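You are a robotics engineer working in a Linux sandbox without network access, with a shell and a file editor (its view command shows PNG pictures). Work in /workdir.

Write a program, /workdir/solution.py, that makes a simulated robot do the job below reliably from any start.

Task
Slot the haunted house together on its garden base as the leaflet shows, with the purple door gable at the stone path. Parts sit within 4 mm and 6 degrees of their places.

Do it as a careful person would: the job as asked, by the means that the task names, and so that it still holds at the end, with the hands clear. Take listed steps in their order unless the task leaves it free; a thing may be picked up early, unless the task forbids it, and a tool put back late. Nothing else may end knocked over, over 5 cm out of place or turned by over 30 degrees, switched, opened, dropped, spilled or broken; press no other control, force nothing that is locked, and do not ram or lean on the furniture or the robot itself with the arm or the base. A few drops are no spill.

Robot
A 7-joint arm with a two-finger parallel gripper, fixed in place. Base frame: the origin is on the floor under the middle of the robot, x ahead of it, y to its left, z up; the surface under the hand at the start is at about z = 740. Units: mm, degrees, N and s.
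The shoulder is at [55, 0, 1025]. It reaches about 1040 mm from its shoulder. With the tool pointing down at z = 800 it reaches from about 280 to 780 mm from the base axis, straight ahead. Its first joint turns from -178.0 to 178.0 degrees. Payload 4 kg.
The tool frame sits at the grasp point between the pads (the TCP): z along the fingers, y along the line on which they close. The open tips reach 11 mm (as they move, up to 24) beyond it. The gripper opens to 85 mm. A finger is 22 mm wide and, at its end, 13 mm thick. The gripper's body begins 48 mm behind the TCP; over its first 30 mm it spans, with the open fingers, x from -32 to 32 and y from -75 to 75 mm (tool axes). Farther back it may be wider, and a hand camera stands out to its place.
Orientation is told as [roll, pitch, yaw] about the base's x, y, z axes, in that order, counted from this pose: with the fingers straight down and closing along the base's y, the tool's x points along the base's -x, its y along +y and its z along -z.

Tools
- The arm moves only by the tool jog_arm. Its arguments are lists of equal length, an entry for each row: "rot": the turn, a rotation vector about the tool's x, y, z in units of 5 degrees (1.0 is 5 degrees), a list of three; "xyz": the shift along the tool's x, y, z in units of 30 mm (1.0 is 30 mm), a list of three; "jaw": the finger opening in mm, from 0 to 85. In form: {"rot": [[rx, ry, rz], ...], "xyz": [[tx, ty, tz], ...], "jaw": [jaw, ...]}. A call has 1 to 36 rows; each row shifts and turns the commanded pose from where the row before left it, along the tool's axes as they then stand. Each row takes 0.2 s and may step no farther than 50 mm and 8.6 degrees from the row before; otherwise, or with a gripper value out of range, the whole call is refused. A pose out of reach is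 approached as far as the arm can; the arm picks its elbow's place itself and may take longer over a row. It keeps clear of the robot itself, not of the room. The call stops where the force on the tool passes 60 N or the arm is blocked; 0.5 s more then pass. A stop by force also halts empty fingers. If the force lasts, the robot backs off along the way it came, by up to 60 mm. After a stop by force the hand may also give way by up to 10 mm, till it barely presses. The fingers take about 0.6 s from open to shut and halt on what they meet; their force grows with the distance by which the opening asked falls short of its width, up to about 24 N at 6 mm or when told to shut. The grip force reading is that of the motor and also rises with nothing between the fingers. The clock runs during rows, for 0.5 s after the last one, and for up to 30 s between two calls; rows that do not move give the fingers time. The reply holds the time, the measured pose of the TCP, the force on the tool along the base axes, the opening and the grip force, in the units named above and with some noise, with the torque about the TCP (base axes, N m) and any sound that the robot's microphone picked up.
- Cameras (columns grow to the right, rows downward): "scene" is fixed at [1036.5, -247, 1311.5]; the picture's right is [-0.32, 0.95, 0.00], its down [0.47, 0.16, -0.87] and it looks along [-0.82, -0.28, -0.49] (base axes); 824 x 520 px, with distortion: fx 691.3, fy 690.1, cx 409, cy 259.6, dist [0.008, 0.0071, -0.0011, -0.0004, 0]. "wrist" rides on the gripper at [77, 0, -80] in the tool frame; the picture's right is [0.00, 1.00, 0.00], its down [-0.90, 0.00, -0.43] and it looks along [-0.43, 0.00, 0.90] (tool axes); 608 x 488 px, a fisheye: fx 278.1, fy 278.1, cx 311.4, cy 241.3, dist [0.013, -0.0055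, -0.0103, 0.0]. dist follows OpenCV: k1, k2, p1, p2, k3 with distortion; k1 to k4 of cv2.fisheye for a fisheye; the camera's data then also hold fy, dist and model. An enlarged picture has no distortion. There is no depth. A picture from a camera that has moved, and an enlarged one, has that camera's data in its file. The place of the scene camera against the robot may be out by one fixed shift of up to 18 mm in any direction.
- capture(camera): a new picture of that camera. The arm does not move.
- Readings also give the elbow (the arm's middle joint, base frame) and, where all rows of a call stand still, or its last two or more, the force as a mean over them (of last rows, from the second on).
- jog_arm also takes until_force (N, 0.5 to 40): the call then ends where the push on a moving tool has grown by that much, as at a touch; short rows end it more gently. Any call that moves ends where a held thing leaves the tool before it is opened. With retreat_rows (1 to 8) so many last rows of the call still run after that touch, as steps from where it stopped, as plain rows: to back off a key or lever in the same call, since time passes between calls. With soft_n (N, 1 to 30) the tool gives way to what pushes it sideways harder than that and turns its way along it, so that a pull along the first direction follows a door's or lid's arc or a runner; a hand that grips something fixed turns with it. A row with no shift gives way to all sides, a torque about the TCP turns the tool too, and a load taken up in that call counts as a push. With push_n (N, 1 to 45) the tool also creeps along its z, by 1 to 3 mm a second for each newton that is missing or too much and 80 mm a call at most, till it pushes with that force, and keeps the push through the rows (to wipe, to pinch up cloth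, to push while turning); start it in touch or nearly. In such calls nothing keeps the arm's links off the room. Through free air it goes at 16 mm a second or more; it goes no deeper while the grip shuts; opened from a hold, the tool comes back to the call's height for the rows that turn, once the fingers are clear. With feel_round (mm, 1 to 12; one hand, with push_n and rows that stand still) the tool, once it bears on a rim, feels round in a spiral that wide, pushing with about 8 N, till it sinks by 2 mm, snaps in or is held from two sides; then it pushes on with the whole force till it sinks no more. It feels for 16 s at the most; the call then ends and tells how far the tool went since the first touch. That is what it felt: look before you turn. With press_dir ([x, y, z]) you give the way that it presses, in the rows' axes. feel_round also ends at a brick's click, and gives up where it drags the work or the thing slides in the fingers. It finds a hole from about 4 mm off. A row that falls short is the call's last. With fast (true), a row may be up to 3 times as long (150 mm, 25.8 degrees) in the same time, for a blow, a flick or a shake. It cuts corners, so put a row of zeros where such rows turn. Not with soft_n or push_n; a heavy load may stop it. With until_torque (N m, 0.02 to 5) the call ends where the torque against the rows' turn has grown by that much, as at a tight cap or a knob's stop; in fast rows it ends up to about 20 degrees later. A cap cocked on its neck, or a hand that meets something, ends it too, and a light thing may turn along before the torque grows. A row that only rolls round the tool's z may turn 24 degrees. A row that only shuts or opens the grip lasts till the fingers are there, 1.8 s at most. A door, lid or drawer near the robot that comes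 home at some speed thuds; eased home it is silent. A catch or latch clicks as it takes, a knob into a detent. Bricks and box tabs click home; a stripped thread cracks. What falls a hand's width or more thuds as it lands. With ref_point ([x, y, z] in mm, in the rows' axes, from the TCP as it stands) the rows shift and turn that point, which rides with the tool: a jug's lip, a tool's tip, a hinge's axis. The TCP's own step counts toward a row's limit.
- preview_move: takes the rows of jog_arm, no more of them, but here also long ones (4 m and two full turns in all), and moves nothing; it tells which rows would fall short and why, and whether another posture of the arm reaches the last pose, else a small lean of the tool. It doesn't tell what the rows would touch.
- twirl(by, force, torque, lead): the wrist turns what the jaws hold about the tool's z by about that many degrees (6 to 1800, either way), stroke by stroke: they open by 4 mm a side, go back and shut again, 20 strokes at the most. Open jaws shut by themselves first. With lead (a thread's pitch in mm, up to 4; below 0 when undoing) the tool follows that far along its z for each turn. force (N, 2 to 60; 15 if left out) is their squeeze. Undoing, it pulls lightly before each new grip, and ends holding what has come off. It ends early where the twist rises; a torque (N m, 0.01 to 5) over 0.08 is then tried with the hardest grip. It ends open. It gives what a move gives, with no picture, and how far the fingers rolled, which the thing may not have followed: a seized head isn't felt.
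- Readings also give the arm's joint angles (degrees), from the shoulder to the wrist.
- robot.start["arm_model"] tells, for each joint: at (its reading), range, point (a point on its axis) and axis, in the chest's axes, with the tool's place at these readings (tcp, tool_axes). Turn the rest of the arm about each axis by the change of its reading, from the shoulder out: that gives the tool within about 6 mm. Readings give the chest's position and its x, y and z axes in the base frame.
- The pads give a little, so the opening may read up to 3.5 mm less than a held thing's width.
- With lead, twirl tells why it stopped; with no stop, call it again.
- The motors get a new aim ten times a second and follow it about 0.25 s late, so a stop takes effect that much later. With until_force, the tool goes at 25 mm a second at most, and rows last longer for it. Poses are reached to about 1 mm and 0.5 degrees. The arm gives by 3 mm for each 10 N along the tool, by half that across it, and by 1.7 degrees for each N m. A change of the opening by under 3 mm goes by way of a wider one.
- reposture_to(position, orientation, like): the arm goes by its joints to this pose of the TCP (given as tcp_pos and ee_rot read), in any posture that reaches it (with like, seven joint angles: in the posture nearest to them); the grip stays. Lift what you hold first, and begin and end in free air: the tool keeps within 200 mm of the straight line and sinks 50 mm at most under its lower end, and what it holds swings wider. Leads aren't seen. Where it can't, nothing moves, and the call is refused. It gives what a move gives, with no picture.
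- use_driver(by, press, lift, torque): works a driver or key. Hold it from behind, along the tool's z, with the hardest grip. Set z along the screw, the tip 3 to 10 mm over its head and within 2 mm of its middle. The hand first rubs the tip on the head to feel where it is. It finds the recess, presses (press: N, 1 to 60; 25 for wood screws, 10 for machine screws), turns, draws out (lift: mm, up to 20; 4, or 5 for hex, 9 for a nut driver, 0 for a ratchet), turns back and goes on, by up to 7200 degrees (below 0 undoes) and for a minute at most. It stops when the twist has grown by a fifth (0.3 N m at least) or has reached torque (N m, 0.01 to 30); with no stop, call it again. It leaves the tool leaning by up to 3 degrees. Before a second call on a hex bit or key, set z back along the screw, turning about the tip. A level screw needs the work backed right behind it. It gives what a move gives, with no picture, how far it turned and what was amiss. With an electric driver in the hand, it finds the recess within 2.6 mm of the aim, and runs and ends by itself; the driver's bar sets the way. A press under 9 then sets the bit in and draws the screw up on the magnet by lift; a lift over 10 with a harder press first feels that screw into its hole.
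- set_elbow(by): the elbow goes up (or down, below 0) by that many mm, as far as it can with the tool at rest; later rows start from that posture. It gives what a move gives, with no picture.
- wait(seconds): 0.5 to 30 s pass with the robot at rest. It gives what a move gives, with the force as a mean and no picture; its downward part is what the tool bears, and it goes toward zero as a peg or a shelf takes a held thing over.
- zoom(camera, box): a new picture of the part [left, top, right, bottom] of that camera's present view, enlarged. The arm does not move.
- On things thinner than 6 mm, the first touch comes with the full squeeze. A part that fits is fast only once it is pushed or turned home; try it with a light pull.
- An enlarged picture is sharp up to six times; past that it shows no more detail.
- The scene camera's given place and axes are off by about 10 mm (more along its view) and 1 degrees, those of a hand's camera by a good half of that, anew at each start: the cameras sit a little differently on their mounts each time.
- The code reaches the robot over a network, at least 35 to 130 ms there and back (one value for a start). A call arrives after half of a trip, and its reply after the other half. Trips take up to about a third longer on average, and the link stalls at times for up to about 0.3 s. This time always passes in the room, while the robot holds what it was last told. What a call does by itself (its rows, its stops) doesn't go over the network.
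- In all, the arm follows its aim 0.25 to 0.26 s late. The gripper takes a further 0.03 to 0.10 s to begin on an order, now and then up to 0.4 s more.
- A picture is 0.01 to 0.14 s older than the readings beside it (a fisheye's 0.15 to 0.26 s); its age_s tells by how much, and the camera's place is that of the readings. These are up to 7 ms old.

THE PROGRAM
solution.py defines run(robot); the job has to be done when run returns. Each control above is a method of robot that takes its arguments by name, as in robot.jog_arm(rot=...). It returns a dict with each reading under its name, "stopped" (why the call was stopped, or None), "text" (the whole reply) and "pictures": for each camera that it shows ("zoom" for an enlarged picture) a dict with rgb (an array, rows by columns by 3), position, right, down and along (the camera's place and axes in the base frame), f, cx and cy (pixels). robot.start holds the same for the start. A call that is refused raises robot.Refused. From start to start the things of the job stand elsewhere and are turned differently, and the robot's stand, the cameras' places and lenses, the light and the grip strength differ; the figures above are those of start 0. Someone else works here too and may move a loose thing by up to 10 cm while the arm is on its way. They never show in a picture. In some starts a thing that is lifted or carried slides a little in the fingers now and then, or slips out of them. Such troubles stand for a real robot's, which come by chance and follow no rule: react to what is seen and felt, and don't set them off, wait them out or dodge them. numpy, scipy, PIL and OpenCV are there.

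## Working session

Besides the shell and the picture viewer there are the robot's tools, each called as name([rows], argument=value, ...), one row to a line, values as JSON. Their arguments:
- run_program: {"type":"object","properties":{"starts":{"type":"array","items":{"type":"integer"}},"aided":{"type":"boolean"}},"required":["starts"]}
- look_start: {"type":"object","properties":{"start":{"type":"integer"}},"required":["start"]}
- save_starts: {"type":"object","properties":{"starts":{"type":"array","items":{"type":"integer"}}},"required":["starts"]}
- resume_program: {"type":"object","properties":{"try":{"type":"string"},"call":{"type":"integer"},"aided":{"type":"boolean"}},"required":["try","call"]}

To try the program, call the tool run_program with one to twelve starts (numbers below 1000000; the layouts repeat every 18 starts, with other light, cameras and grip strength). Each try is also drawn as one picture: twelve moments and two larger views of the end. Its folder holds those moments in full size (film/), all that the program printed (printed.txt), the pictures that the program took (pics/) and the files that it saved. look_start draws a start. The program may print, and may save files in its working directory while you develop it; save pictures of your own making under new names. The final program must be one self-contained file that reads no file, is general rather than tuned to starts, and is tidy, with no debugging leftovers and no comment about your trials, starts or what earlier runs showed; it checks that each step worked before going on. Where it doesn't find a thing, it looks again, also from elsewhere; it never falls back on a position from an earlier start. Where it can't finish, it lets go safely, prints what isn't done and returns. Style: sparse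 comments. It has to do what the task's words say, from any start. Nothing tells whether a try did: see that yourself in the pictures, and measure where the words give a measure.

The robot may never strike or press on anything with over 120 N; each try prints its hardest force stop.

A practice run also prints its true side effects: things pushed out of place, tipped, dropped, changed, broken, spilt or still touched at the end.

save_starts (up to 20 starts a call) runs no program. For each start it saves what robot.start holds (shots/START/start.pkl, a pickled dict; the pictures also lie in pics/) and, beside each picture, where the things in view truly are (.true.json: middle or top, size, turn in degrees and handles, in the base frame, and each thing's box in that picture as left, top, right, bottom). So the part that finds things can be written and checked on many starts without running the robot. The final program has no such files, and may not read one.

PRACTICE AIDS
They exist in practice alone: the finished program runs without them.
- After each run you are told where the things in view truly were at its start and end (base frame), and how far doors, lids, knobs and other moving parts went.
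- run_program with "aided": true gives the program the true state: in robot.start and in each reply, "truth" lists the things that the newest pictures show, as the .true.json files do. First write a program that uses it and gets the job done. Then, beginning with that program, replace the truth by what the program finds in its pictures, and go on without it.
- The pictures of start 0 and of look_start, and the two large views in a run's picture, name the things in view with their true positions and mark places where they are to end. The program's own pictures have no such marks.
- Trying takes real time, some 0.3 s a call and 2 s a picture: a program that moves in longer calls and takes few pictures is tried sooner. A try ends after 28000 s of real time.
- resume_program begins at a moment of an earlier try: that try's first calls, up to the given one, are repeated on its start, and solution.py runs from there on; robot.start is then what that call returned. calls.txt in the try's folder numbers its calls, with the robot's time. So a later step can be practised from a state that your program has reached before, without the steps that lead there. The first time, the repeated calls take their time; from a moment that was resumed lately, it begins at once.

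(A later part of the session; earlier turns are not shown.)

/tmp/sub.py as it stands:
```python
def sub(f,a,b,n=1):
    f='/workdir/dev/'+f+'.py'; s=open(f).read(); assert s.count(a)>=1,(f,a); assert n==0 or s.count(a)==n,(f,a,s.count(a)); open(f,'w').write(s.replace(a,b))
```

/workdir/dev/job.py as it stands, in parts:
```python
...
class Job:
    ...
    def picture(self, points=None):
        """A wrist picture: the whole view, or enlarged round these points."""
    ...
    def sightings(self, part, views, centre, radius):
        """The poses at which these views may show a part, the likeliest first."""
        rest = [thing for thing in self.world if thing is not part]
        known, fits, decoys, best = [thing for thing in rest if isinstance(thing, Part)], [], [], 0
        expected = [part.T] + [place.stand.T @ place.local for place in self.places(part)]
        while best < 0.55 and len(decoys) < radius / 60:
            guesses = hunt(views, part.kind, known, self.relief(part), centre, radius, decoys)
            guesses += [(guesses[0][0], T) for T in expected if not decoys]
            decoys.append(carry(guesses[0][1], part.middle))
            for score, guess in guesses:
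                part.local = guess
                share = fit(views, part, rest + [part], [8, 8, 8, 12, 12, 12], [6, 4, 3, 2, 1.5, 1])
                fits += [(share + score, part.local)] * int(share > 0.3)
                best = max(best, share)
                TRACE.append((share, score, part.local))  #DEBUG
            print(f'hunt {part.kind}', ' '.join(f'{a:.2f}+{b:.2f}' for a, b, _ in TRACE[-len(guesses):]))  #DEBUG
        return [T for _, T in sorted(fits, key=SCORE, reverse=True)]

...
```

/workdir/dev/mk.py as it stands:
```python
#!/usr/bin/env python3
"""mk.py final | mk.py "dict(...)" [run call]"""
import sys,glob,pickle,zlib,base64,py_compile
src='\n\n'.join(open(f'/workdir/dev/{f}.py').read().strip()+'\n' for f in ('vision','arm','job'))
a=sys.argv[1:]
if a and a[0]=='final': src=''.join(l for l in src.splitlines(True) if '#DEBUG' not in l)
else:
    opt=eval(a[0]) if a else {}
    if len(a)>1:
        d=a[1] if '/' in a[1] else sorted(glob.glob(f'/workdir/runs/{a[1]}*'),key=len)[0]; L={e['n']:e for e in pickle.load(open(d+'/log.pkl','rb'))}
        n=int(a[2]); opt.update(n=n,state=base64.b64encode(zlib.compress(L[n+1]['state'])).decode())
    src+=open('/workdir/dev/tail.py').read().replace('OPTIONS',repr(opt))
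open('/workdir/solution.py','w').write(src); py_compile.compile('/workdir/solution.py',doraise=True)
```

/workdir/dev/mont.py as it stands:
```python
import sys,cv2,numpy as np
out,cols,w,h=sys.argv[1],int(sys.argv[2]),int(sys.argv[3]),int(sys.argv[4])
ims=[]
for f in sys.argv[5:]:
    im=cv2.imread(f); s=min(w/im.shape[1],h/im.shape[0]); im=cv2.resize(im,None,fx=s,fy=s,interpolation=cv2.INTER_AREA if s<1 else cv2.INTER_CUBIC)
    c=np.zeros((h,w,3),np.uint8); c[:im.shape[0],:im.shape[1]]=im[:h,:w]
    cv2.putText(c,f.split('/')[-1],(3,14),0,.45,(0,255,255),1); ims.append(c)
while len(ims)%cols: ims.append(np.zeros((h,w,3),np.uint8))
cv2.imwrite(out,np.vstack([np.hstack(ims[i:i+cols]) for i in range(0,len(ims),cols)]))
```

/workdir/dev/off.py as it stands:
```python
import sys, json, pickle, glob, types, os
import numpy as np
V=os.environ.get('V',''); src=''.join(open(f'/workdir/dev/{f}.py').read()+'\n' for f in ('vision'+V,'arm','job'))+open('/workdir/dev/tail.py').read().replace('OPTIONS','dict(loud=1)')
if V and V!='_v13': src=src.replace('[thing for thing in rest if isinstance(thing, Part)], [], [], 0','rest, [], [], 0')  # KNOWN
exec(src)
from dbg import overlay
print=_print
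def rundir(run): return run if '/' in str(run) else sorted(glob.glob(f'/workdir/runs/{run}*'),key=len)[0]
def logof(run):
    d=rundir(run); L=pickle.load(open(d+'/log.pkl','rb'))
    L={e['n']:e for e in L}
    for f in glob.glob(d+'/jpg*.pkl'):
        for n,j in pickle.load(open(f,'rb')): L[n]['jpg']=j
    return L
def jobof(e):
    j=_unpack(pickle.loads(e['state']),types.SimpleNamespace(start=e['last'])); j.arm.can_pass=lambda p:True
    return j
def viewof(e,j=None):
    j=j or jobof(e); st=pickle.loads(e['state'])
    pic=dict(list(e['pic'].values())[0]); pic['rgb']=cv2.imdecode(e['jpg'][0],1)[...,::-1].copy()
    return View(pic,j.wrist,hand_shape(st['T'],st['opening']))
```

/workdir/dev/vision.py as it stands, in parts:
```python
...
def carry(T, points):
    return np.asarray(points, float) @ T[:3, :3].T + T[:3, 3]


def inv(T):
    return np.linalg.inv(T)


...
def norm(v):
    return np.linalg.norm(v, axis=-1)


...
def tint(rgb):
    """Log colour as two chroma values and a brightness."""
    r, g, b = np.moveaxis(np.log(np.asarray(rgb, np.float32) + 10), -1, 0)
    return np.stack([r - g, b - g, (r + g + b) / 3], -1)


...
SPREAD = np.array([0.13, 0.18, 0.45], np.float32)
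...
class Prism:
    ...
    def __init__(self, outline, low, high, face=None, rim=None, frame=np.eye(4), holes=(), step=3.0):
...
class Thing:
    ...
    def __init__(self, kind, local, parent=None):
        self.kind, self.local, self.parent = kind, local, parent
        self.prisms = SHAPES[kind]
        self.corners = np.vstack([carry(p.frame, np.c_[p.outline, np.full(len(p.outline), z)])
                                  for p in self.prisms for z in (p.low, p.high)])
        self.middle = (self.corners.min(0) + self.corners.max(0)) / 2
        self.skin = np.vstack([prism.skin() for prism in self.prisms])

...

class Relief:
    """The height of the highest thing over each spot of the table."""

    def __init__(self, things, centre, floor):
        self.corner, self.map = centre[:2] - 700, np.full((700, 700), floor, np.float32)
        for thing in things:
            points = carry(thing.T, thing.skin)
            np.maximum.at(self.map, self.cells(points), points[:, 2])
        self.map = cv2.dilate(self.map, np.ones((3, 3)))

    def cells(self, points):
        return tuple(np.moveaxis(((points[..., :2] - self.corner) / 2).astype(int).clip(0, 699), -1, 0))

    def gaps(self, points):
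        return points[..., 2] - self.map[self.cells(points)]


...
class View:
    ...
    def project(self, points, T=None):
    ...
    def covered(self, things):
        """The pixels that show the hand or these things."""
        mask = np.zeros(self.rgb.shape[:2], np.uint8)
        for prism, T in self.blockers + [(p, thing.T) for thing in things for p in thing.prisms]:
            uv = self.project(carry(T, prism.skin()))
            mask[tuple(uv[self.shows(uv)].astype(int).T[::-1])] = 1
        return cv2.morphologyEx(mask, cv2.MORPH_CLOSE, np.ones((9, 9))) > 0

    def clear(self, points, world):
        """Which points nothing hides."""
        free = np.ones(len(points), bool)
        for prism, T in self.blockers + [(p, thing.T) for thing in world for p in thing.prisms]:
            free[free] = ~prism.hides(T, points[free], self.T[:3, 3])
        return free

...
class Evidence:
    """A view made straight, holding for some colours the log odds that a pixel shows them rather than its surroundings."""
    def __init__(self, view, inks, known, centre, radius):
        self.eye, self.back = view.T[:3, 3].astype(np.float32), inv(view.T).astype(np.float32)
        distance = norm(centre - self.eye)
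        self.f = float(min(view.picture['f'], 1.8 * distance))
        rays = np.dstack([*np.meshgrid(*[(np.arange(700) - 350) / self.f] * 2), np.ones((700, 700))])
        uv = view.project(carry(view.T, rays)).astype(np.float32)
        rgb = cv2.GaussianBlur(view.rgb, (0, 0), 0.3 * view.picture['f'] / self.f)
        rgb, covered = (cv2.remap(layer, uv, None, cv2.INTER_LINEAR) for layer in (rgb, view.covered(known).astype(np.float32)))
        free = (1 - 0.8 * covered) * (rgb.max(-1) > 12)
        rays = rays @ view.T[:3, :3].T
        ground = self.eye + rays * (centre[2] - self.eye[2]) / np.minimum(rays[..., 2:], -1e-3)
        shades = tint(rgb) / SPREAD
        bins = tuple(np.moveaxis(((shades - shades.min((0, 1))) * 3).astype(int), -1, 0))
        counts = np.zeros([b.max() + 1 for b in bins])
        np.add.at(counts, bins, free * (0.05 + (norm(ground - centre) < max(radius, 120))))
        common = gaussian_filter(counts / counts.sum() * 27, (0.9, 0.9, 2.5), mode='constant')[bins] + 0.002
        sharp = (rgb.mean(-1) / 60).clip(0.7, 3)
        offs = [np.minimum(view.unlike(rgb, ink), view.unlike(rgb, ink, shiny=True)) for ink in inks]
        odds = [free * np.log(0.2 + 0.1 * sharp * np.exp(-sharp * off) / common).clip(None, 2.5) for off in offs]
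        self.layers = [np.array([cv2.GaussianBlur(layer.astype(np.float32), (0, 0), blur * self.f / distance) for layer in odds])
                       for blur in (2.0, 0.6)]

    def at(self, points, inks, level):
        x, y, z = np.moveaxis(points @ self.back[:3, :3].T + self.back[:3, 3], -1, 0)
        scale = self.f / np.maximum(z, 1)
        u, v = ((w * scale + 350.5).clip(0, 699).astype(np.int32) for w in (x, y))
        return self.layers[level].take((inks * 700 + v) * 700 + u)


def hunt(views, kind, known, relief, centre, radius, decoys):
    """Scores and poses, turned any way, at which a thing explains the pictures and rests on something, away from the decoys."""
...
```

```bash
cd /workdir; wc -l /tmp/h_base.txt /tmp/h_b.txt; for f in base b; do awk '{print $10}' /tmp/h_$f.txt | sort | uniq -c | tr '\n' ' '; echo; done; paste -d'|' /tmp/h_base.txt <(cut -d' ' -f8- /tmp/h_b.txt) | grep -E "BAD|NEAR"
```

```text
  57 /tmp/h_base.txt
  55 /tmp/h_b.txt
 112 total
      1 BAD       1 NEAR      55 OK 
      2 BAD       1 NEAR      52 OK 
030_start230 186 roof away 187 tilt 119 n 27 BAD [] 70s|n 27 BAD [] 78s
030_start234 344 roof away 150 tilt 119 n 27 OK [2.] 50s|n 27 NEAR [18. 42.] 49s
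030_start235 85 side away 67 tilt 90 n 30 NEAR [8. 5.] 52s|n 30 BAD [] 53s
```

```bash
cd /workdir; wc -l /tmp/h_base.txt /tmp/h_b.txt; for f in base b; do awk '{print $10}' /tmp/h_$f.txt | sort | uniq -c | tr '\n' ' '; echo; done; paste -d'|' /tmp/h_base.txt <(cut -d' ' -f8- /tmp/h_b.txt) | grep -E "BAD|NEAR"; for f in base b; do awk '{s+=$9; n+=($9>11)} END {print s/NR, n}' /tmp/h_$f.txt; done
```

```text
  105 /tmp/h_base.txt
  106 /tmp/h_b.txt
  211 total
      6 BAD       4 NEAR      95 OK 
      6 BAD       2 NEAR      98 OK 
030_start230 186 roof away 187 tilt 119 n 27 BAD [] 70s|n 27 BAD [] 78s
030_start234 344 roof away 150 tilt 119 n 27 OK [2.] 50s|n 27 NEAR [18. 42.] 49s
030_start235 85 side away 67 tilt 90 n 30 NEAR [8. 5.] 52s|n 30 BAD [] 53s
030_start236 153 roof away 168 tilt 119 n 27 NEAR [13. 18.] 48s|n 27 NEAR [17. 18.] 51s
030_start237 217 ghost away 126 tilt 124 n 27 BAD [39. 20.] 51s|n 11 OK [ 3. 36.] 18s
030_start237 323 tree away 55 tilt 90 n 7 NEAR [ 9. 15.] 18s|n 11 OK [1. 8.] 20s
030_start238 206 roof away 212 tilt 119 n 27 NEAR [15.] 47s|n 27 BAD [] 54s
031_start231 321 roof away 199 tilt 119 n 27 BAD [] 48s|n 11 OK [2.] 17s
031_start232 187 roof away 204 tilt 119 n 27 BAD [62.] 42s|n 27 BAD [48. 62.] 45s
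031_start236 211 roof away 259 tilt 119 n 27 BAD [] 64s|n 27 BAD [] 63s
031_start241 292 roof away 252 tilt 90 n 27 BAD [] 60s|n 27 BAD [] 64s
11.8571 29
11.5189 25
```

```bash
cd /workdir && grep -n "covered\|known" dev/vision.py dev/job.py | cut -c1-200; sleep 560; wc -l /tmp/h_base.txt /tmp/h_b.txt
```

```text
dev/vision.py:353:    def covered(self, things):
dev/vision.py:489:    """Rows of point and colour by which a thing is known from afar; colour -1 - c means anything but c."""
dev/vision.py:561:    def __init__(self, view, inks, known, centre, radius):
dev/vision.py:568:        rgb, covered = (cv2.remap(layer, uv, None, cv2.INTER_LINEAR) for layer in (rgb, view.covered(known).astype(np.float32)))
dev/vision.py:569:        free = (1 - 0.8 * covered) * (rgb.max(-1) > 12)
dev/vision.py:590:def hunt(views, kind, known, relief, centre, radius, decoys):
dev/vision.py:595:    sights = [Evidence(view, inks, known, centre, radius) for view in views]
dev/job.py:175:        """Looks for a thing from several viewpoints round its last known place."""
dev/job.py:274:        known, fits, decoys, best = [thing for thing in rest if isinstance(thing, Part)], [], [], 0
dev/job.py:277:            guesses = hunt(views, part.kind, known, self.relief(part), centre, radius, decoys)
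dev/job.py:325:        # Front and back look alike, so the smaller turn from the last known pose is taken.
  129 /tmp/h_base.txt
  130 /tmp/h_b.txt
  259 total
```

```bash
cd /workdir; wc -l /tmp/h_base.txt /tmp/h_b.txt; for f in base b; do awk '{print $10}' /tmp/h_$f.txt | sort | uniq -c | tr '\n' ' '; echo; done; paste -d'|' /tmp/h_base.txt <(cut -d' ' -f8- /tmp/h_b.txt) | grep -E "BAD|NEAR"; for f in base b; do awk '{s+=$9; n+=($9>11)} END {print s/NR, n}' /tmp/h_$f.txt; done
```

```text
  168 /tmp/h_base.txt
  168 /tmp/h_b.txt
  336 total
      9 BAD       4 NEAR     155 OK 
      7 BAD       2 NEAR     159 OK 
030_start230 186 roof away 187 tilt 119 n 27 BAD [] 70s|n 27 BAD [] 78s
030_start234 344 roof away 150 tilt 119 n 27 OK [2.] 50s|n 27 NEAR [18. 42.] 49s
030_start235 85 side away 67 tilt 90 n 30 NEAR [8. 5.] 52s|n 30 BAD [] 53s
030_start236 153 roof away 168 tilt 119 n 27 NEAR [13. 18.] 48s|n 27 NEAR [17. 18.] 51s
030_start237 217 ghost away 126 tilt 124 n 27 BAD [39. 20.] 51s|n 11 OK [ 3. 36.] 18s
030_start237 323 tree away 55 tilt 90 n 7 NEAR [ 9. 15.] 18s|n 11 OK [1. 8.] 20s
030_start238 206 roof away 212 tilt 119 n 27 NEAR [15.] 47s|n 27 BAD [] 54s
031_start231 321 roof away 199 tilt 119 n 27 BAD [] 48s|n 11 OK [2.] 17s
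031_start232 187 roof away 204 tilt 119 n 27 BAD [62.] 42s|n 27 BAD [48. 62.] 45s
031_start236 211 roof away 259 tilt 119 n 27 BAD [] 64s|n 27 BAD [] 63s
031_start241 292 roof away 252 tilt 90 n 27 BAD [] 60s|n 27 BAD [] 64s
032_start249 505 roof away 205 tilt 125 n 27 BAD [] 56s|n 27 OK [7.] 59s
032_start250 457 roof away 216 tilt 148 n 27 BAD [79.] 57s|n 27 BAD [] 60s
036_start262 33 ghost away 15 tilt 80 n 27 BAD [171. 165.] 42s|n 11 OK [2. 6.] 14s
11.0298 36
10.8036 31
```

```bash
cd /workdir && (V=_b OMP_NUM_THREADS=1 python3 dev/h1.py 030_start235 85 & OMP_NUM_THREADS=1 python3 dev/h1.py 030_start235 85; wait) | cut -c1-260; grep -n "" runs/030_start235/dbg.txt | sed -n 45,70p | cut -c1-200
```

```text
030_start235 85 side away 67 tilt 90 z 758.0 t 46.8 BAD [8. 5.] 0.54+0.05 8 | 0.38+-0.11 5 | 0.23+-0.17 87 | 0.25+-0.18 71 | 0.25+-0.19 85 | 0.16+-0.19 76 | 0.30+-0.19 203 | 0.28+-0.20 80
030_start235 85 side away 67 tilt 90 z 758.0 t 50.6 BAD [] 0.28+-0.22 205 | 0.30+-0.23 203 | 0.16+-0.24 194 | 0.14+-0.25 174 | 0.14+-0.25 229 | 0.26+-0.25 243 | 0.14+-0.26 235 | 0.17+-0.26 83
45:[66 125s]   check 0.93 [ 0.06  0.16  0.04 -0.07  0.06 -0.21]
46:[66 125s] plan side cost 5 stage 1>0 on base way 0 4 at [ 0. 66.] tilt 0 0 stretch 502 625 twist 57 50
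47:[66 125s] plan side cost 5 stage 1>0 on base way 0 4 at [ 0. 66.] tilt 0 0 stretch 698 625 twist 42 50
48:[68 132s]   relocate rack 0.89 [ 0.16 -0.03  0.    0.    0.   -0.11]
49:[70 136s]   relocate rack 0.89 [-0.18 -0.32  0.    0.    0.   -0.01]
50:[73 140s]   at grip False [ 0.09  0.25 -0.41  0.   -0.    0.16] [-0.1, 0.7, 0.2]
51:[74 142s]   grip 4.1 34.8 [-0.1, -0.3, 0.9]
52:[75 142s]   hold 0.92 [0.35 0.92] [ 0.14  0.36  0.01 -0.25 -0.01 -0.25]
53:[75 142s]      truth: est-true [0.2 0.5 0.7] tilt est/true 0.3 0 
54:[77 143s]   hold 0.92 [0.35 0.89 0.89 0.92 0.92 0.92 0.92 0.51 0.44 0.4  0.38] [-0.17  0.07 -0.16 -0.04  0.91 -0.04]
55:[77 143s]      truth: est-true [-0.3 -0.1  0.3] tilt est/true 0.9 0 
56:[79 148s]     !! 79 heard: thud
57:[79 148s] DROP side 1 0.17 [ 497. -476.  893.]
58:[81 150s] Setback: the side slipped
59:[91 163s] hunt side 0.55+0.10 0.40+-0.07 0.85+-0.15 0.44+-0.16 0.18+-0.17 0.22+-0.17 0.14+-0.19 0.17+-0.19 0.07+0.10 0.07+0.10 0.10+0.10 0.11+0.10 0.11+0.10
60:[99 195s] inspect side 0.85 [ 563.6 -484.3  757.9] [[-0.01, -0.0, 1.0], [0.06, -1.0, -0.0]]
61:[99 195s]      truth: est-true [-0.4  0.5  0.4] tilt est/true 90.0 90 
62:[100 195s]     preview every row is in reach
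63:[100 195s] plan side cost 122 stage 2>2 on rack way 1 70 at [ 0. 35.] tilt 0 0 stretch 700 672 twist 47 -69
64:[105 227s]   at grip False [ 0.35 -0.77  1.37 -0.02  0.01  0.21] [1.0, 1.3, 1.2]
65:[106 228s]   grip 70.3 31.7 [0.2, 0.0, 6.8]
66:[107 228s]   hold 0.86 [0.35 0.86] [ 0.15  0.81  0.17  0.35 -0.27  0.18]
67:[107 228s]      truth: est-true [-0.2  0.3  0.4] tilt est/true 90.4 90 
68:[109 230s]   hold 0.87 [0.35 0.87] [ 0.1  -0.12 -0.48 -0.22 -0.08 -0.06]
69:[109 230s]      truth: est-true [0.1 1.  0.9] tilt est/true 90.1 90 
70:[112 238s]   laid 12.000006056166285 [ 0.16 -1.15  0.34] 70.3
```

View /workdir/dev/m.png

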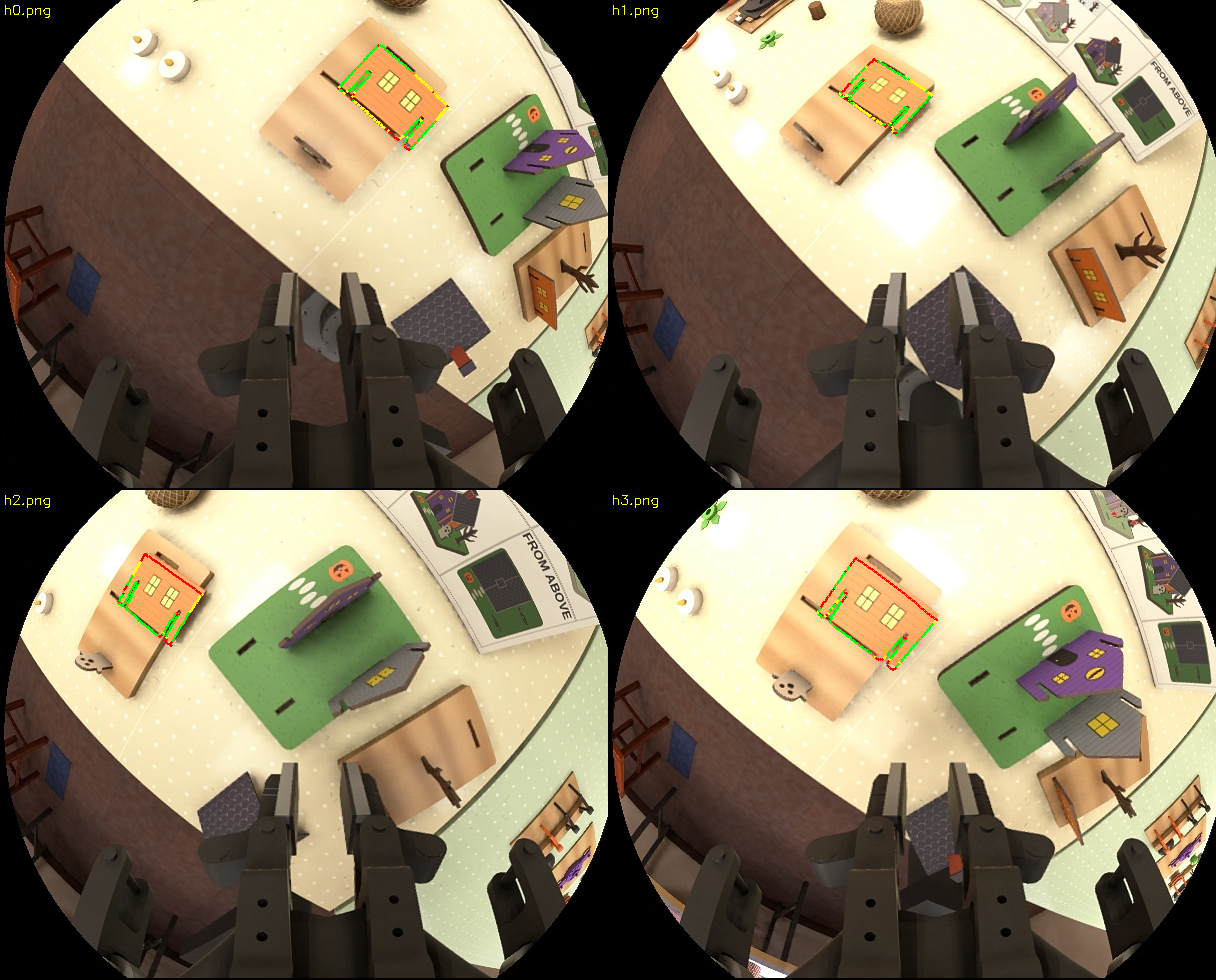

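```bash
cd /workdir && python3 - <<'E'
exec(open('/tmp/sub.py').read())
sub('vision','''    def covered(self, things):
        """The pixels that show the hand or these things."""
        mask = np.zeros(self.rgb.shape[:2], np.uint8)
        for prism, T in self.blockers + [(p, thing.T) for thing in things for p in thing.prisms]:
''','''    def covered(self, blocks):
        """The pixels that show these blocks."""
        mask = np.zeros(self.rgb.shape[:2], np.uint8)
        for prism, T in blocks:
''')
sub('vision','''        for prism, T in self.blockers + [(p, thing.T) for thing in world for p in thing.prisms]:
''','''        for prism, T in self.blockers + blocks_of(world):
''')
sub('vision','''class Relief:
''','''def blocks_of(things):
    return [(prism, thing.T) for thing in things for prism in thing.prisms]


class Relief:
''')
s=open('dev/vision.py').read()
old=s[s.index("    def __init__(self, view, inks, known, centre, radius):"):s.index("        sharp = (rgb.mean(-1) / 60)")]
new='''    def __init__(self, view, inks, known, stands, centre, radius):
        def straight(layer):
            return cv2.remap(layer.astype(np.float32), uv, None, cv2.INTER_LINEAR)

        def frequency(region):
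            counts = np.zeros([b.max() + 1 for b in bins])
            np.add.at(counts, bins, (region + 0.05) * free * (0.05 + (norm(ground - centre) < max(radius, 120))))
            return gaussian_filter(counts / counts.sum() * 27, (0.9, 0.9, 2.5), mode='constant')[bins] + 0.002

        self.eye, self.back = view.T[:3, 3].astype(np.float32), inv(view.T).astype(np.float32)
        distance = norm(centre - self.eye)
        self.f = float(min(view.picture['f'], 1.8 * distance))
        rays = np.dstack([*np.meshgrid(*[(np.arange(700) - 350) / self.f] * 2), np.ones((700, 700))])
        uv = view.project(carry(view.T, rays)).astype(np.float32)
        rgb = straight(cv2.GaussianBlur(view.rgb, (0, 0), 0.3 * view.picture['f'] / self.f))
        free = (1 - 0.8 * straight(view.covered(view.blockers + blocks_of(known)))) * (rgb.max(-1) > 12)
        rays = rays @ view.T[:3, :3].T
        ground = self.eye + rays * (centre[2] - self.eye[2]) / np.minimum(rays[..., 2:], -1e-3)
        shades = tint(rgb) / SPREAD
        bins = tuple(np.moveaxis(((shades - shades.min((0, 1))) * 3).astype(int), -1, 0))
        common = frequency(1)
        if stands:
            lawn, wood = (straight(view.covered(blocks_of(s for s in stands if s.kind == kind))) > 0.5
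                          for kind in ('base', 'rack'))
            common = np.select([wood, lawn], [frequency(wood), np.minimum(common, frequency(lawn))], common)
'''
sub('vision',old,new)
sub('vision','def hunt(views, kind, known, relief,','def hunt(views, kind, others, relief,')
sub('vision','''    sights = [Evidence(view, inks, known, centre, radius) for view in views]
''','''    known = [thing for thing in others if thing.kind not in ('base', 'rack')]
    # A small part hardly alters the colours of a stand, so there the stand itself serves as the surroundings.
    stands = [thing for thing in others if thing not in known and kind in ('ghost', 'tree')]
    sights = [Evidence(view, inks, known, stands, centre, radius) for view in views]
''')
sub('job','''        rest = [thing for thing in self.world if thing is not part]
        known, fits, decoys, best = [thing for thing in rest if isinstance(thing, Part)], [], [], 0
''','''        rest, fits, decoys, best = [thing for thing in self.world if thing is not part], [], [], 0
''')
sub('job','hunt(views, part.kind, known,','hunt(views, part.kind, rest,')
E
OMP_NUM_THREADS=1 ALL=1 python3 dev/h1.py 036_start262 | cut -c1-200 & OMP_NUM_THREADS=1 ALL=1 K="ghost tree" python3 dev/h1.py 030_start237 | cut -c1-200; wait;  OMP_NUM_THREADS=1 python3 dev/h1.py 030_start235 85 | cut -c1-200; python3 dev/mk.py "dict(drops=['ghost','tree'], one='only')"
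```

```text
036_start262 33 ghost away 15 tilt 80 z 777.0 t 13.8 OK [2. 6.] 0.80+0.30 2 | 0.44+0.27 154 | 0.39+0.27 149 | 0.34+0.25 150 | 0.51+0.25 6 | 0.37+0.25 157 | 0.40+0.25 152 | 0.46+0.24 156
1 1
030_start237 217 ghost away 126 tilt 124 z 765.0 t 13.9 OK [ 3. 36.] 0.58+0.17 3 | 0.57+0.14 36 | 0.21+0.13 35 | 0.19+0.11 47 | 0.19+0.10 32 | 0.30+0.10 6 | 0.19+0.10 31 | 0.22+0.09 36
030_start237 240 ghost away 15 tilt 110 z 753.0 t 10.6 OK [ 1. 20.] 0.83+0.96 1 | 0.46+0.75 20 | 0.22+0.96 24 | 0.18+0.96 231 | 0.18+0.96 231 | 0.16+0.96 199 | 0.16+0.96 199
030_start237 323 tree away 55 tilt 90 z 758.0 t 12.6 OK [1. 8.] 0.43+0.25 8 | 0.63+0.19 1 | 0.20+0.16 26 | 0.36+0.14 22 | 0.21+0.12 51 | 0.36+0.12 27 | 0.37+0.12 13 | 0.26+0.12 54
3 3
030_start235 85 side away 67 tilt 90 z 758.0 t 42.8 BAD [8. 5.] 0.54+0.05 8 | 0.38+-0.11 5 | 0.23+-0.17 87 | 0.25+-0.18 71 | 0.25+-0.19 85 | 0.16+-0.19 76 | 0.30+-0.19 203 | 0.28+-0.20 80
```

```bash
cd /workdir && python3 dev/mk.py "dict(drops=['ghost','tree'], one='only', force_drag=1)"
```

```text
(no output)
```

run_program(starts=[262,263,264,266], aided=true)

```text
start 262: the program ran to its end; ended at 714 s after 292 calls; force stops 0; side effects: none; picture: runs/037_start262/film.png
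truly, at the start (base frame, mm): garden base middle [189.0, -659.0, 748.0], turned -91.0 degrees; door gable middle [375.0, -615.0, 811.0], turned 151.0 degrees; window gable middle [20.0, -620.0, 811.0], turned -177.0 degrees; bare tree middle [16.0, -545.0, 796.0], turned -177.0 degrees; ghost middle [447.0, -484.0, 778.0], turned 151.0 degrees; house side middle [411.0, -550.0, 779.0], turned 151.0 degrees; house side middle [12.0, -470.0, 779.0], turned -177.0 degrees; house roof middle [209.0, -436.0, 789.0], turned 11.0 degrees; tea light middle [635.0, -450.0, 759.0], turned 0.0 degrees; tea light middle [705.0, -450.0, 759.0], turned 0.0 degrees; slotted block middle [411.0, -550.0, 748.0], turned 151.0 degrees
truly, at the end (base frame, mm): garden base middle [189.0, -660.0, 748.0], turned -91.0 degrees; door gable middle [375.0, -616.0, 811.0], turned 151.0 degrees; window gable middle [20.0, -620.0, 811.0], turned -177.0 degrees; bare tree middle [16.0, -545.0, 796.0], turned -177.0 degrees; ghost middle [139.0, -719.0, 778.0], turned -92.0 degrees; house side middle [412.0, -551.0, 779.0], turned 151.0 degrees; house side middle [11.0, -470.0, 779.0], turned -177.0 degrees; house roof middle [209.0, -436.0, 789.0], turned 11.0 degrees; slotted block middle [16.0, -545.0, 748.0], turned -177.0 degrees; slotted block middle [411.0, -551.0, 748.0], turned 151.0 degrees
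[29 70s] DROP ghost 1 0.62 [ 200. -672.  903.]
[31 72s] Setback: the ghost slipped
[292 714s] The house is together.
real 906 cpu 275

start 263: the program ran to its end; ended at 429 s after 172 calls; force stops 0; side effects: none; picture: runs/037_start263/film.png
truly, at the start (base frame, mm): garden base middle [318.0, -609.0, 748.0], turned -169.0 degrees; door gable middle [510.0, -610.0, 811.0], turned 180.0 degrees; window gable middle [127.0, -556.0, 811.0], turned -173.0 degrees; bare tree middle [118.0, -482.0, 796.0], turned -173.0 degrees; ghost middle [510.0, -460.0, 778.0], turned 180.0 degrees; house side middle [510.0, -535.0, 779.0], turned 180.0 degrees; house side middle [109.0, -407.0, 779.0], turned -173.0 degrees; house roof middle [517.0, -359.0, 789.0], turned -6.0 degrees
truly, at the end (base frame, mm): garden base middle [318.0, -609.0, 748.0], turned -169.0 degrees; door gable middle [510.0, -610.0, 811.0], turned 180.0 degrees; window gable middle [129.0, -557.0, 811.0], turned -173.0 degrees; bare tree middle [257.0, -651.0, 796.0], turned -169.0 degrees; ghost middle [510.0, -460.0, 778.0], turned 180.0 degrees; house side middle [510.0, -535.0, 779.0], turned 180.0 degrees; house side middle [111.0, -408.0, 779.0], turned -173.0 degrees; house roof middle [517.0, -359.0, 789.0], turned -6.0 degrees; slotted block middle [120.0, -483.0, 748.0], turned -173.0 degrees; slotted block middle [510.0, -535.0, 748.0], turned -180.0 degrees
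[26 60s] DROP tree 1 0.43 [ 220. -608.  903.]
[28 62s] Setback: the tree slipped
[172 428s] The house is together.
real 594 cpu 171

start 264: the program ran to its end; ended at 408 s after 173 calls; force stops 0; side effects: none; picture: runs/037_start264/film.png
truly, at the start (base frame, mm): garden base middle [314.0, -562.0, 748.0], turned -178.0 degrees; door gable middle [564.0, -568.0, 811.0], turned -160.0 degrees; window gable middle [116.0, -576.0, 811.0], turned 175.0 degrees; bare tree middle [123.0, -501.0, 796.0], turned 175.0 degrees; ghost middle [514.0, -427.0, 778.0], turned -160.0 degrees; house side middle [539.0, -498.0, 779.0], turned -160.0 degrees; house side middle [129.0, -427.0, 779.0], turned 175.0 degrees; house roof middle [286.0, -397.0, 789.0], turned -170.0 degrees; slotted block middle [123.0, -501.0, 748.0], turned 175.0 degrees
truly, at the end (base frame, mm): garden base middle [314.0, -562.0, 748.0], turned -178.0 degrees; door gable middle [564.0, -568.0, 811.0], turned -160.0 degrees; window gable middle [116.0, -580.0, 811.0], turned 175.0 degrees; bare tree middle [247.0, -595.0, 796.0], turned -178.0 degrees; ghost middle [514.0, -427.0, 778.0], turned -160.0 degrees; house side middle [539.0, -498.0, 779.0], turned -160.0 degrees; house side middle [132.0, -427.0, 779.0], turned 174.0 degrees; house roof middle [286.0, -397.0, 789.0], turned -170.0 degrees; slotted block middle [124.0, -502.0, 748.0], turned 175.0 degrees; slotted block middle [539.0, -498.0, 748.0], turned -160.0 degrees; leaflet middle [261.0, -811.0, 873.0], turned -177.0 degrees
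[25 56s] DROP tree 0 0.44 [ 120. -500.  901.]
[27 58s] Setback: the tree slipped
[173 408s] The house is together.
real 576 cpu 156

start 266: the program ran to its end; ended at 415 s after 171 calls; force stops 0; side effects: none; picture: runs/037_start266/film.png
truly, at the start (base frame, mm): garden base middle [321.0, -604.0, 748.0], turned 97.0 degrees; door gable middle [536.0, -565.0, 811.0], turned 172.0 degrees; window gable middle [119.0, -618.0, 811.0], turned 179.0 degrees; bare tree middle [120.0, -543.0, 796.0], turned 179.0 degrees; ghost middle [557.0, -416.0, 778.0], turned 172.0 degrees; house side middle [546.0, -491.0, 779.0], turned 172.0 degrees; house side middle [122.0, -468.0, 779.0], turned 179.0 degrees; house roof middle [364.0, -399.0, 789.0], turned -74.0 degrees; slotted block middle [120.0, -543.0, 748.0], turned 179.0 degrees; short leg middle [-204.0, -631.0, 775.0], turned 0.0 degrees; short leg middle [-204.0, -677.0, 775.0], turned 0.0 degrees; long leg middle [-196.0, -723.0, 777.0], turned 0.0 degrees; leg block middle [-200.0, -700.0, 751.0], turned 180.0 degrees; long leg middle [-196.0, -769.0, 777.0], turned 0.0 degrees
truly, at the end (base frame, mm): garden base middle [321.0, -604.0, 748.0], turned 97.0 degrees; door gable middle [536.0, -565.0, 811.0], turned 172.0 degrees; window gable middle [120.0, -612.0, 811.0], turned 179.0 degrees; bare tree middle [283.0, -540.0, 796.0], turned 97.0 degrees; ghost middle [557.0, -416.0, 778.0], turned 172.0 degrees; house side middle [546.0, -491.0, 779.0], turned 172.0 degrees; house side middle [122.0, -462.0, 779.0], turned 179.0 degrees; house roof middle [364.0, -399.0, 789.0], turned -74.0 degrees; slotted block middle [120.0, -537.0, 748.0], turned 179.0 degrees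; slotted block middle [546.0, -491.0, 748.0], turned 172.0 degrees; leaflet middle [273.0, -877.0, 873.0], turned -176.0 degrees
[28 58s] DROP tree 1 0.28 [ 197. -542.  903.]
[30 60s] Setback: the tree slipped
[171 415s] The house is together.
real 644 cpu 239
```

```bash
cd /workdir && for s in 262 263 264 266; do echo == $s; grep -E "drag|touch|inspect|Setback|plan|laid|check" runs/037_start$s/dbg.txt | cut -c1-190; done
```

```text
== 262
[15 22s] plan ghost cost 51 stage 1>0 on base way 0 4 at [-1. 43.] tilt 8 8 stretch 666 684 twist -157 -7
[31 72s] Setback: the ghost slipped
[53 118s] inspect ghost 0.79 [ 235.2 -649.2  790.1] [[0.77, -0.64, 0.0], [0.0, 0.0, 1.0]]
[53 118s] drag ghost 48 -168 press 3 [ 14. -14.   0.] [  5.  -8.  42. -25. -43. -56.]
[56 131s]   touch [-1.1 -0.5 -1. ]
[57 137s]   dragged [ 18.  -18.6  -5.9] [1.0, -1.3, 2.3]
[80 180s] inspect ghost 0.81 [ 270.5 -671.4  754.9] [[-0.46, 0.01, -0.89], [0.61, -0.73, -0.32]]
[80 180s] drag ghost 68 -46 press 3 [15. 26.  0.] [  5. -10.   7. -13. -22. -59.]
[83 198s]   touch [-0.4  0.   1.9]
[84 206s]   dragged [17.  30.3 -5.3] [1.7, -0.7, 2.0]
[107 254s] inspect ghost 0.74 [ 275.9 -659.7  752.1] [[0.4, -0.0, 0.92], [0.57, -0.79, -0.25]]
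[107 254s] drag ghost 73 -62 press 3 [15. 26.  0.] [  9.  -6.   5.  -3. -12. -30.]
[110 275s]   touch [ 0.6 -0.2  0.8]
[111 282s]   dragged [18.2 31.2 -8.8] [-1.2, -0.7, -0.3]
[134 328s] inspect ghost 0.72 [ 277.7 -654.1  752.6] [[0.41, 0.01, 0.91], [0.45, -0.87, -0.19]]
[134 328s] drag ghost 88 -9 press 3 [13. 48.  0.] [  -0.   -1.    2.   -0.   -0. -150.]
[137 349s]   touch [ 0.4 -0.3  3.9]
[139 361s]   dragged [14.2 55.  -2.8] [0.3, 0.7, 0.5]
[162 404s] inspect ghost 0.78 [ 283.4 -622.8  750.3] [[-0.34, 0.05, -0.94], [0.38, -0.91, -0.18]]
[163 404s] plan ghost cost 369 stage 2>2 on base way 1 22 at [ -0. -15.] tilt 37 44 stretch 457 606 twist 6 75
[175 443s]   laid 12.842382637453397 [ 0.94 -0.8   0.81] 21.8
[198 490s] inspect ghost 0.84 [ 249.8 -604.9  757.9] [[0.0, -0.01, -1.0], [1.0, -0.02, 0.0]]
[199 490s] plan ghost cost 282 stage 2>2 on rack way 1 29.5 at [-0. 47.] tilt 0 0 stretch 643 524 twist -110 -102
[211 546s]   laid 11.999987426149914 [-1.21  0.64 -0.42] 29.7
[234 589s] inspect ghost 0.87 [  63.8 -515.5  758.7] [[-0.0, 0.01, -1.0], [0.99, -0.16, -0.0]]
[235 589s] plan ghost cost 149 stage 2>1 on rack way 2 4 at [ 0. 71.] tilt 50 0 stretch 629 630 twist -13 23
[265 666s]   check 0.88 [-0.11 -0.34  0.01 -0.01  0.05  0.14]
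[266 666s] plan ghost cost 20 stage 1>0 on base way 0 4 at [-1. 43.] tilt 8 8 stretch 586 685 twist 22 -8
[290 709s]   check 0.92 [ 0.25  0.21  0.09  0.01  0.01 -0.31]
== 263
[15 22s] plan tree cost 9 stage 1>0 on base way 0 4 at [ 0. 62.] tilt 0 0 stretch 496 688 twist 90 84
[28 62s] Setback: the tree slipped
[50 110s] inspect tree 0.81 [ 187.2 -480.6  754.5] [[0.42, 0.05, 0.91], [0.09, 0.99, -0.09]]
[50 110s] drag tree 29 -81 press 3 [19.  5.  0.] [ -7.   4.  11.  13.  47. -28.]
[53 127s]   touch [0.2 1.2 0.9]
[54 133s]   dragged [ 25.3   8.2 -13.1] [-0.6, 0.2, 0.8]
[77 181s] inspect tree 0.84 [ 188.3 -480.3  754.1] [[0.41, 0.05, 0.91], [0.08, 0.99, -0.09]]
[77 181s] drag tree 29 -65 press 3 [19.  5.  0.] [ -1. -10.   7. -19. -19. -89.]
[80 197s]   touch [ 0.5 -0.3  2.3]
[81 203s]   dragged [24.1  7.  -9. ] [-1.2, 0.5, 4.2]
[104 250s] inspect tree 0.80 [ 191.  -480.8  753.2] [[0.39, 0.04, 0.92], [0.05, 1.0, -0.06]]
[105 250s] plan tree cost 176 stage 2>2 on base way 1 13.5 at [ 0. 25.] tilt 23 0 stretch 548 643 twist -20 -15
[117 298s]   laid 13.723044649294138 [ 0.38 -0.38  2.69] 14.3
[140 345s] inspect tree 0.81 [ 340.6 -559.2  757.8] [[-0.01, -0.01, 1.0], [-0.19, 0.98, 0.0]]
[141 345s] plan tree cost 60 stage 2>0 on base way 2 4 at [  0. 108.] tilt 50 0 stretch 351 697 twist -108 -96
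[170 421s]   check 0.85 [ 0.31 -0.08  0.02 -0.   -0.08 -0.3 ]
== 264
[15 20s] plan tree cost 8 stage 1>0 on base way 0 4 at [ 0. 62.] tilt 0 0 stretch 516 632 twist 78 75
[27 58s] Setback: the tree slipped
[49 105s] inspect tree 0.84 [ 126.4 -464.1  786.3] [[-0.06, -0.62, 0.78], [0.07, 0.78, 0.62]]
[49 105s] drag tree 27 -99 press 3 [ -0. -20.   0.] [ -8.   5.  12.  13.  47. -28.]
[52 121s]   touch [-0.7 -0.8  3.4]
[53 127s]   dragged [  0.5 -25.4 -16.3] [-0.9, -0.1, 1.2]
[76 174s] inspect tree 0.82 [ 126.3 -463.7  786.5] [[-0.06, -0.62, 0.78], [0.07, 0.78, 0.62]]
[76 174s] drag tree 27 -104 press 3 [ -5. -19.   0.] [ -1.  -9.   8. -19. -19. -89.]
[79 190s]   touch [-1.2 -0.5 -1.5]
[80 196s]   dragged [ -7.9 -25.8 -22. ] [0.2, -0.4, -0.3]
[103 246s] inspect tree 0.88 [ 126.1 -463.7  786.2] [[0.05, 0.62, -0.78], [0.07, 0.78, 0.62]]
[104 246s] plan tree cost 212 stage 2>2 on rack way 1 13.5 at [ 0. 34.] tilt 6 44 stretch 465 415 twist -13 46
[117 284s]   laid 14.456259038593657 [-0.07 -1.69  2.71] 13.6
[140 334s] inspect tree 0.87 [  83.7 -527.8  757.8] [[0.0, 0.0, 1.0], [-0.75, 0.66, -0.0]]
[141 334s] plan tree cost 98 stage 2>0 on base way 2 4 at [  0. 103.] tilt 50 0 stretch 390 641 twist -39 -105
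[171 400s]   check 0.87 [-0.55  0.34 -0.01 -0.01 -0.08 -0.15]
== 266
[15 19s] plan tree cost 5 stage 1>0 on base way 0 4 at [ 0. 62.] tilt 0 0 stretch 556 594 twist 82 -15
[30 60s] Setback: the tree slipped
[52 112s] inspect tree 0.87 [ 167.8 -541.   807.2] [[0.42, 0.91, -0.0], [-0.0, 0.0, 1.0]]
[52 112s] drag tree 48 -148 press 3 [-10. -17.   0.] [ -1.  -9.  60. -37. -37. -84.]
[55 125s]   touch [ 0.5 -0.9 -1. ]
[56 131s]   dragged [-11.3 -22.8  -3.7] [-0.1, -0.3, 3.0]
[79 186s] inspect tree 0.86 [ 136.  -574.   757.1] [[-0.0, 0.0, 1.0], [-0.63, -0.78, 0.0]]
[79 186s] drag tree 26 -211 press 3 [ 0. 20.  0.] [  1. -11.   6. -19. -19. -89.]
[82 201s]   touch [-0.4  0.4 -0.3]
[83 207s]   dragged [ 0.1 25.9 -0.6] [0.2, -1.4, 2.4]
[106 262s] inspect tree 0.86 [ 136.6 -564.3  757.7] [[-0.0, -0.0, -1.0], [-0.61, -0.79, 0.0]]
[107 262s] plan tree cost 172 stage 2>2 on rack way 1 13.5 at [-0. 25.] tilt 0 0 stretch 562 537 twist 134 61
[119 304s]   laid 11.999990255020862 [0.43 0.04 0.25] 14.0
[142 347s] inspect tree 0.81 [  88.3 -524.5  757.6] [[-0.01, -0.01, 1.0], [-0.91, 0.42, -0.0]]
[143 347s] plan tree cost 88 stage 2>0 on base way 2 4 at [  0. 108.] tilt 50 0 stretch 473 604 twist -22 -15
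[169 411s]   check 0.89 [ 0.24  0.23  0.14  0.15  0.05 -0.1 ]
```

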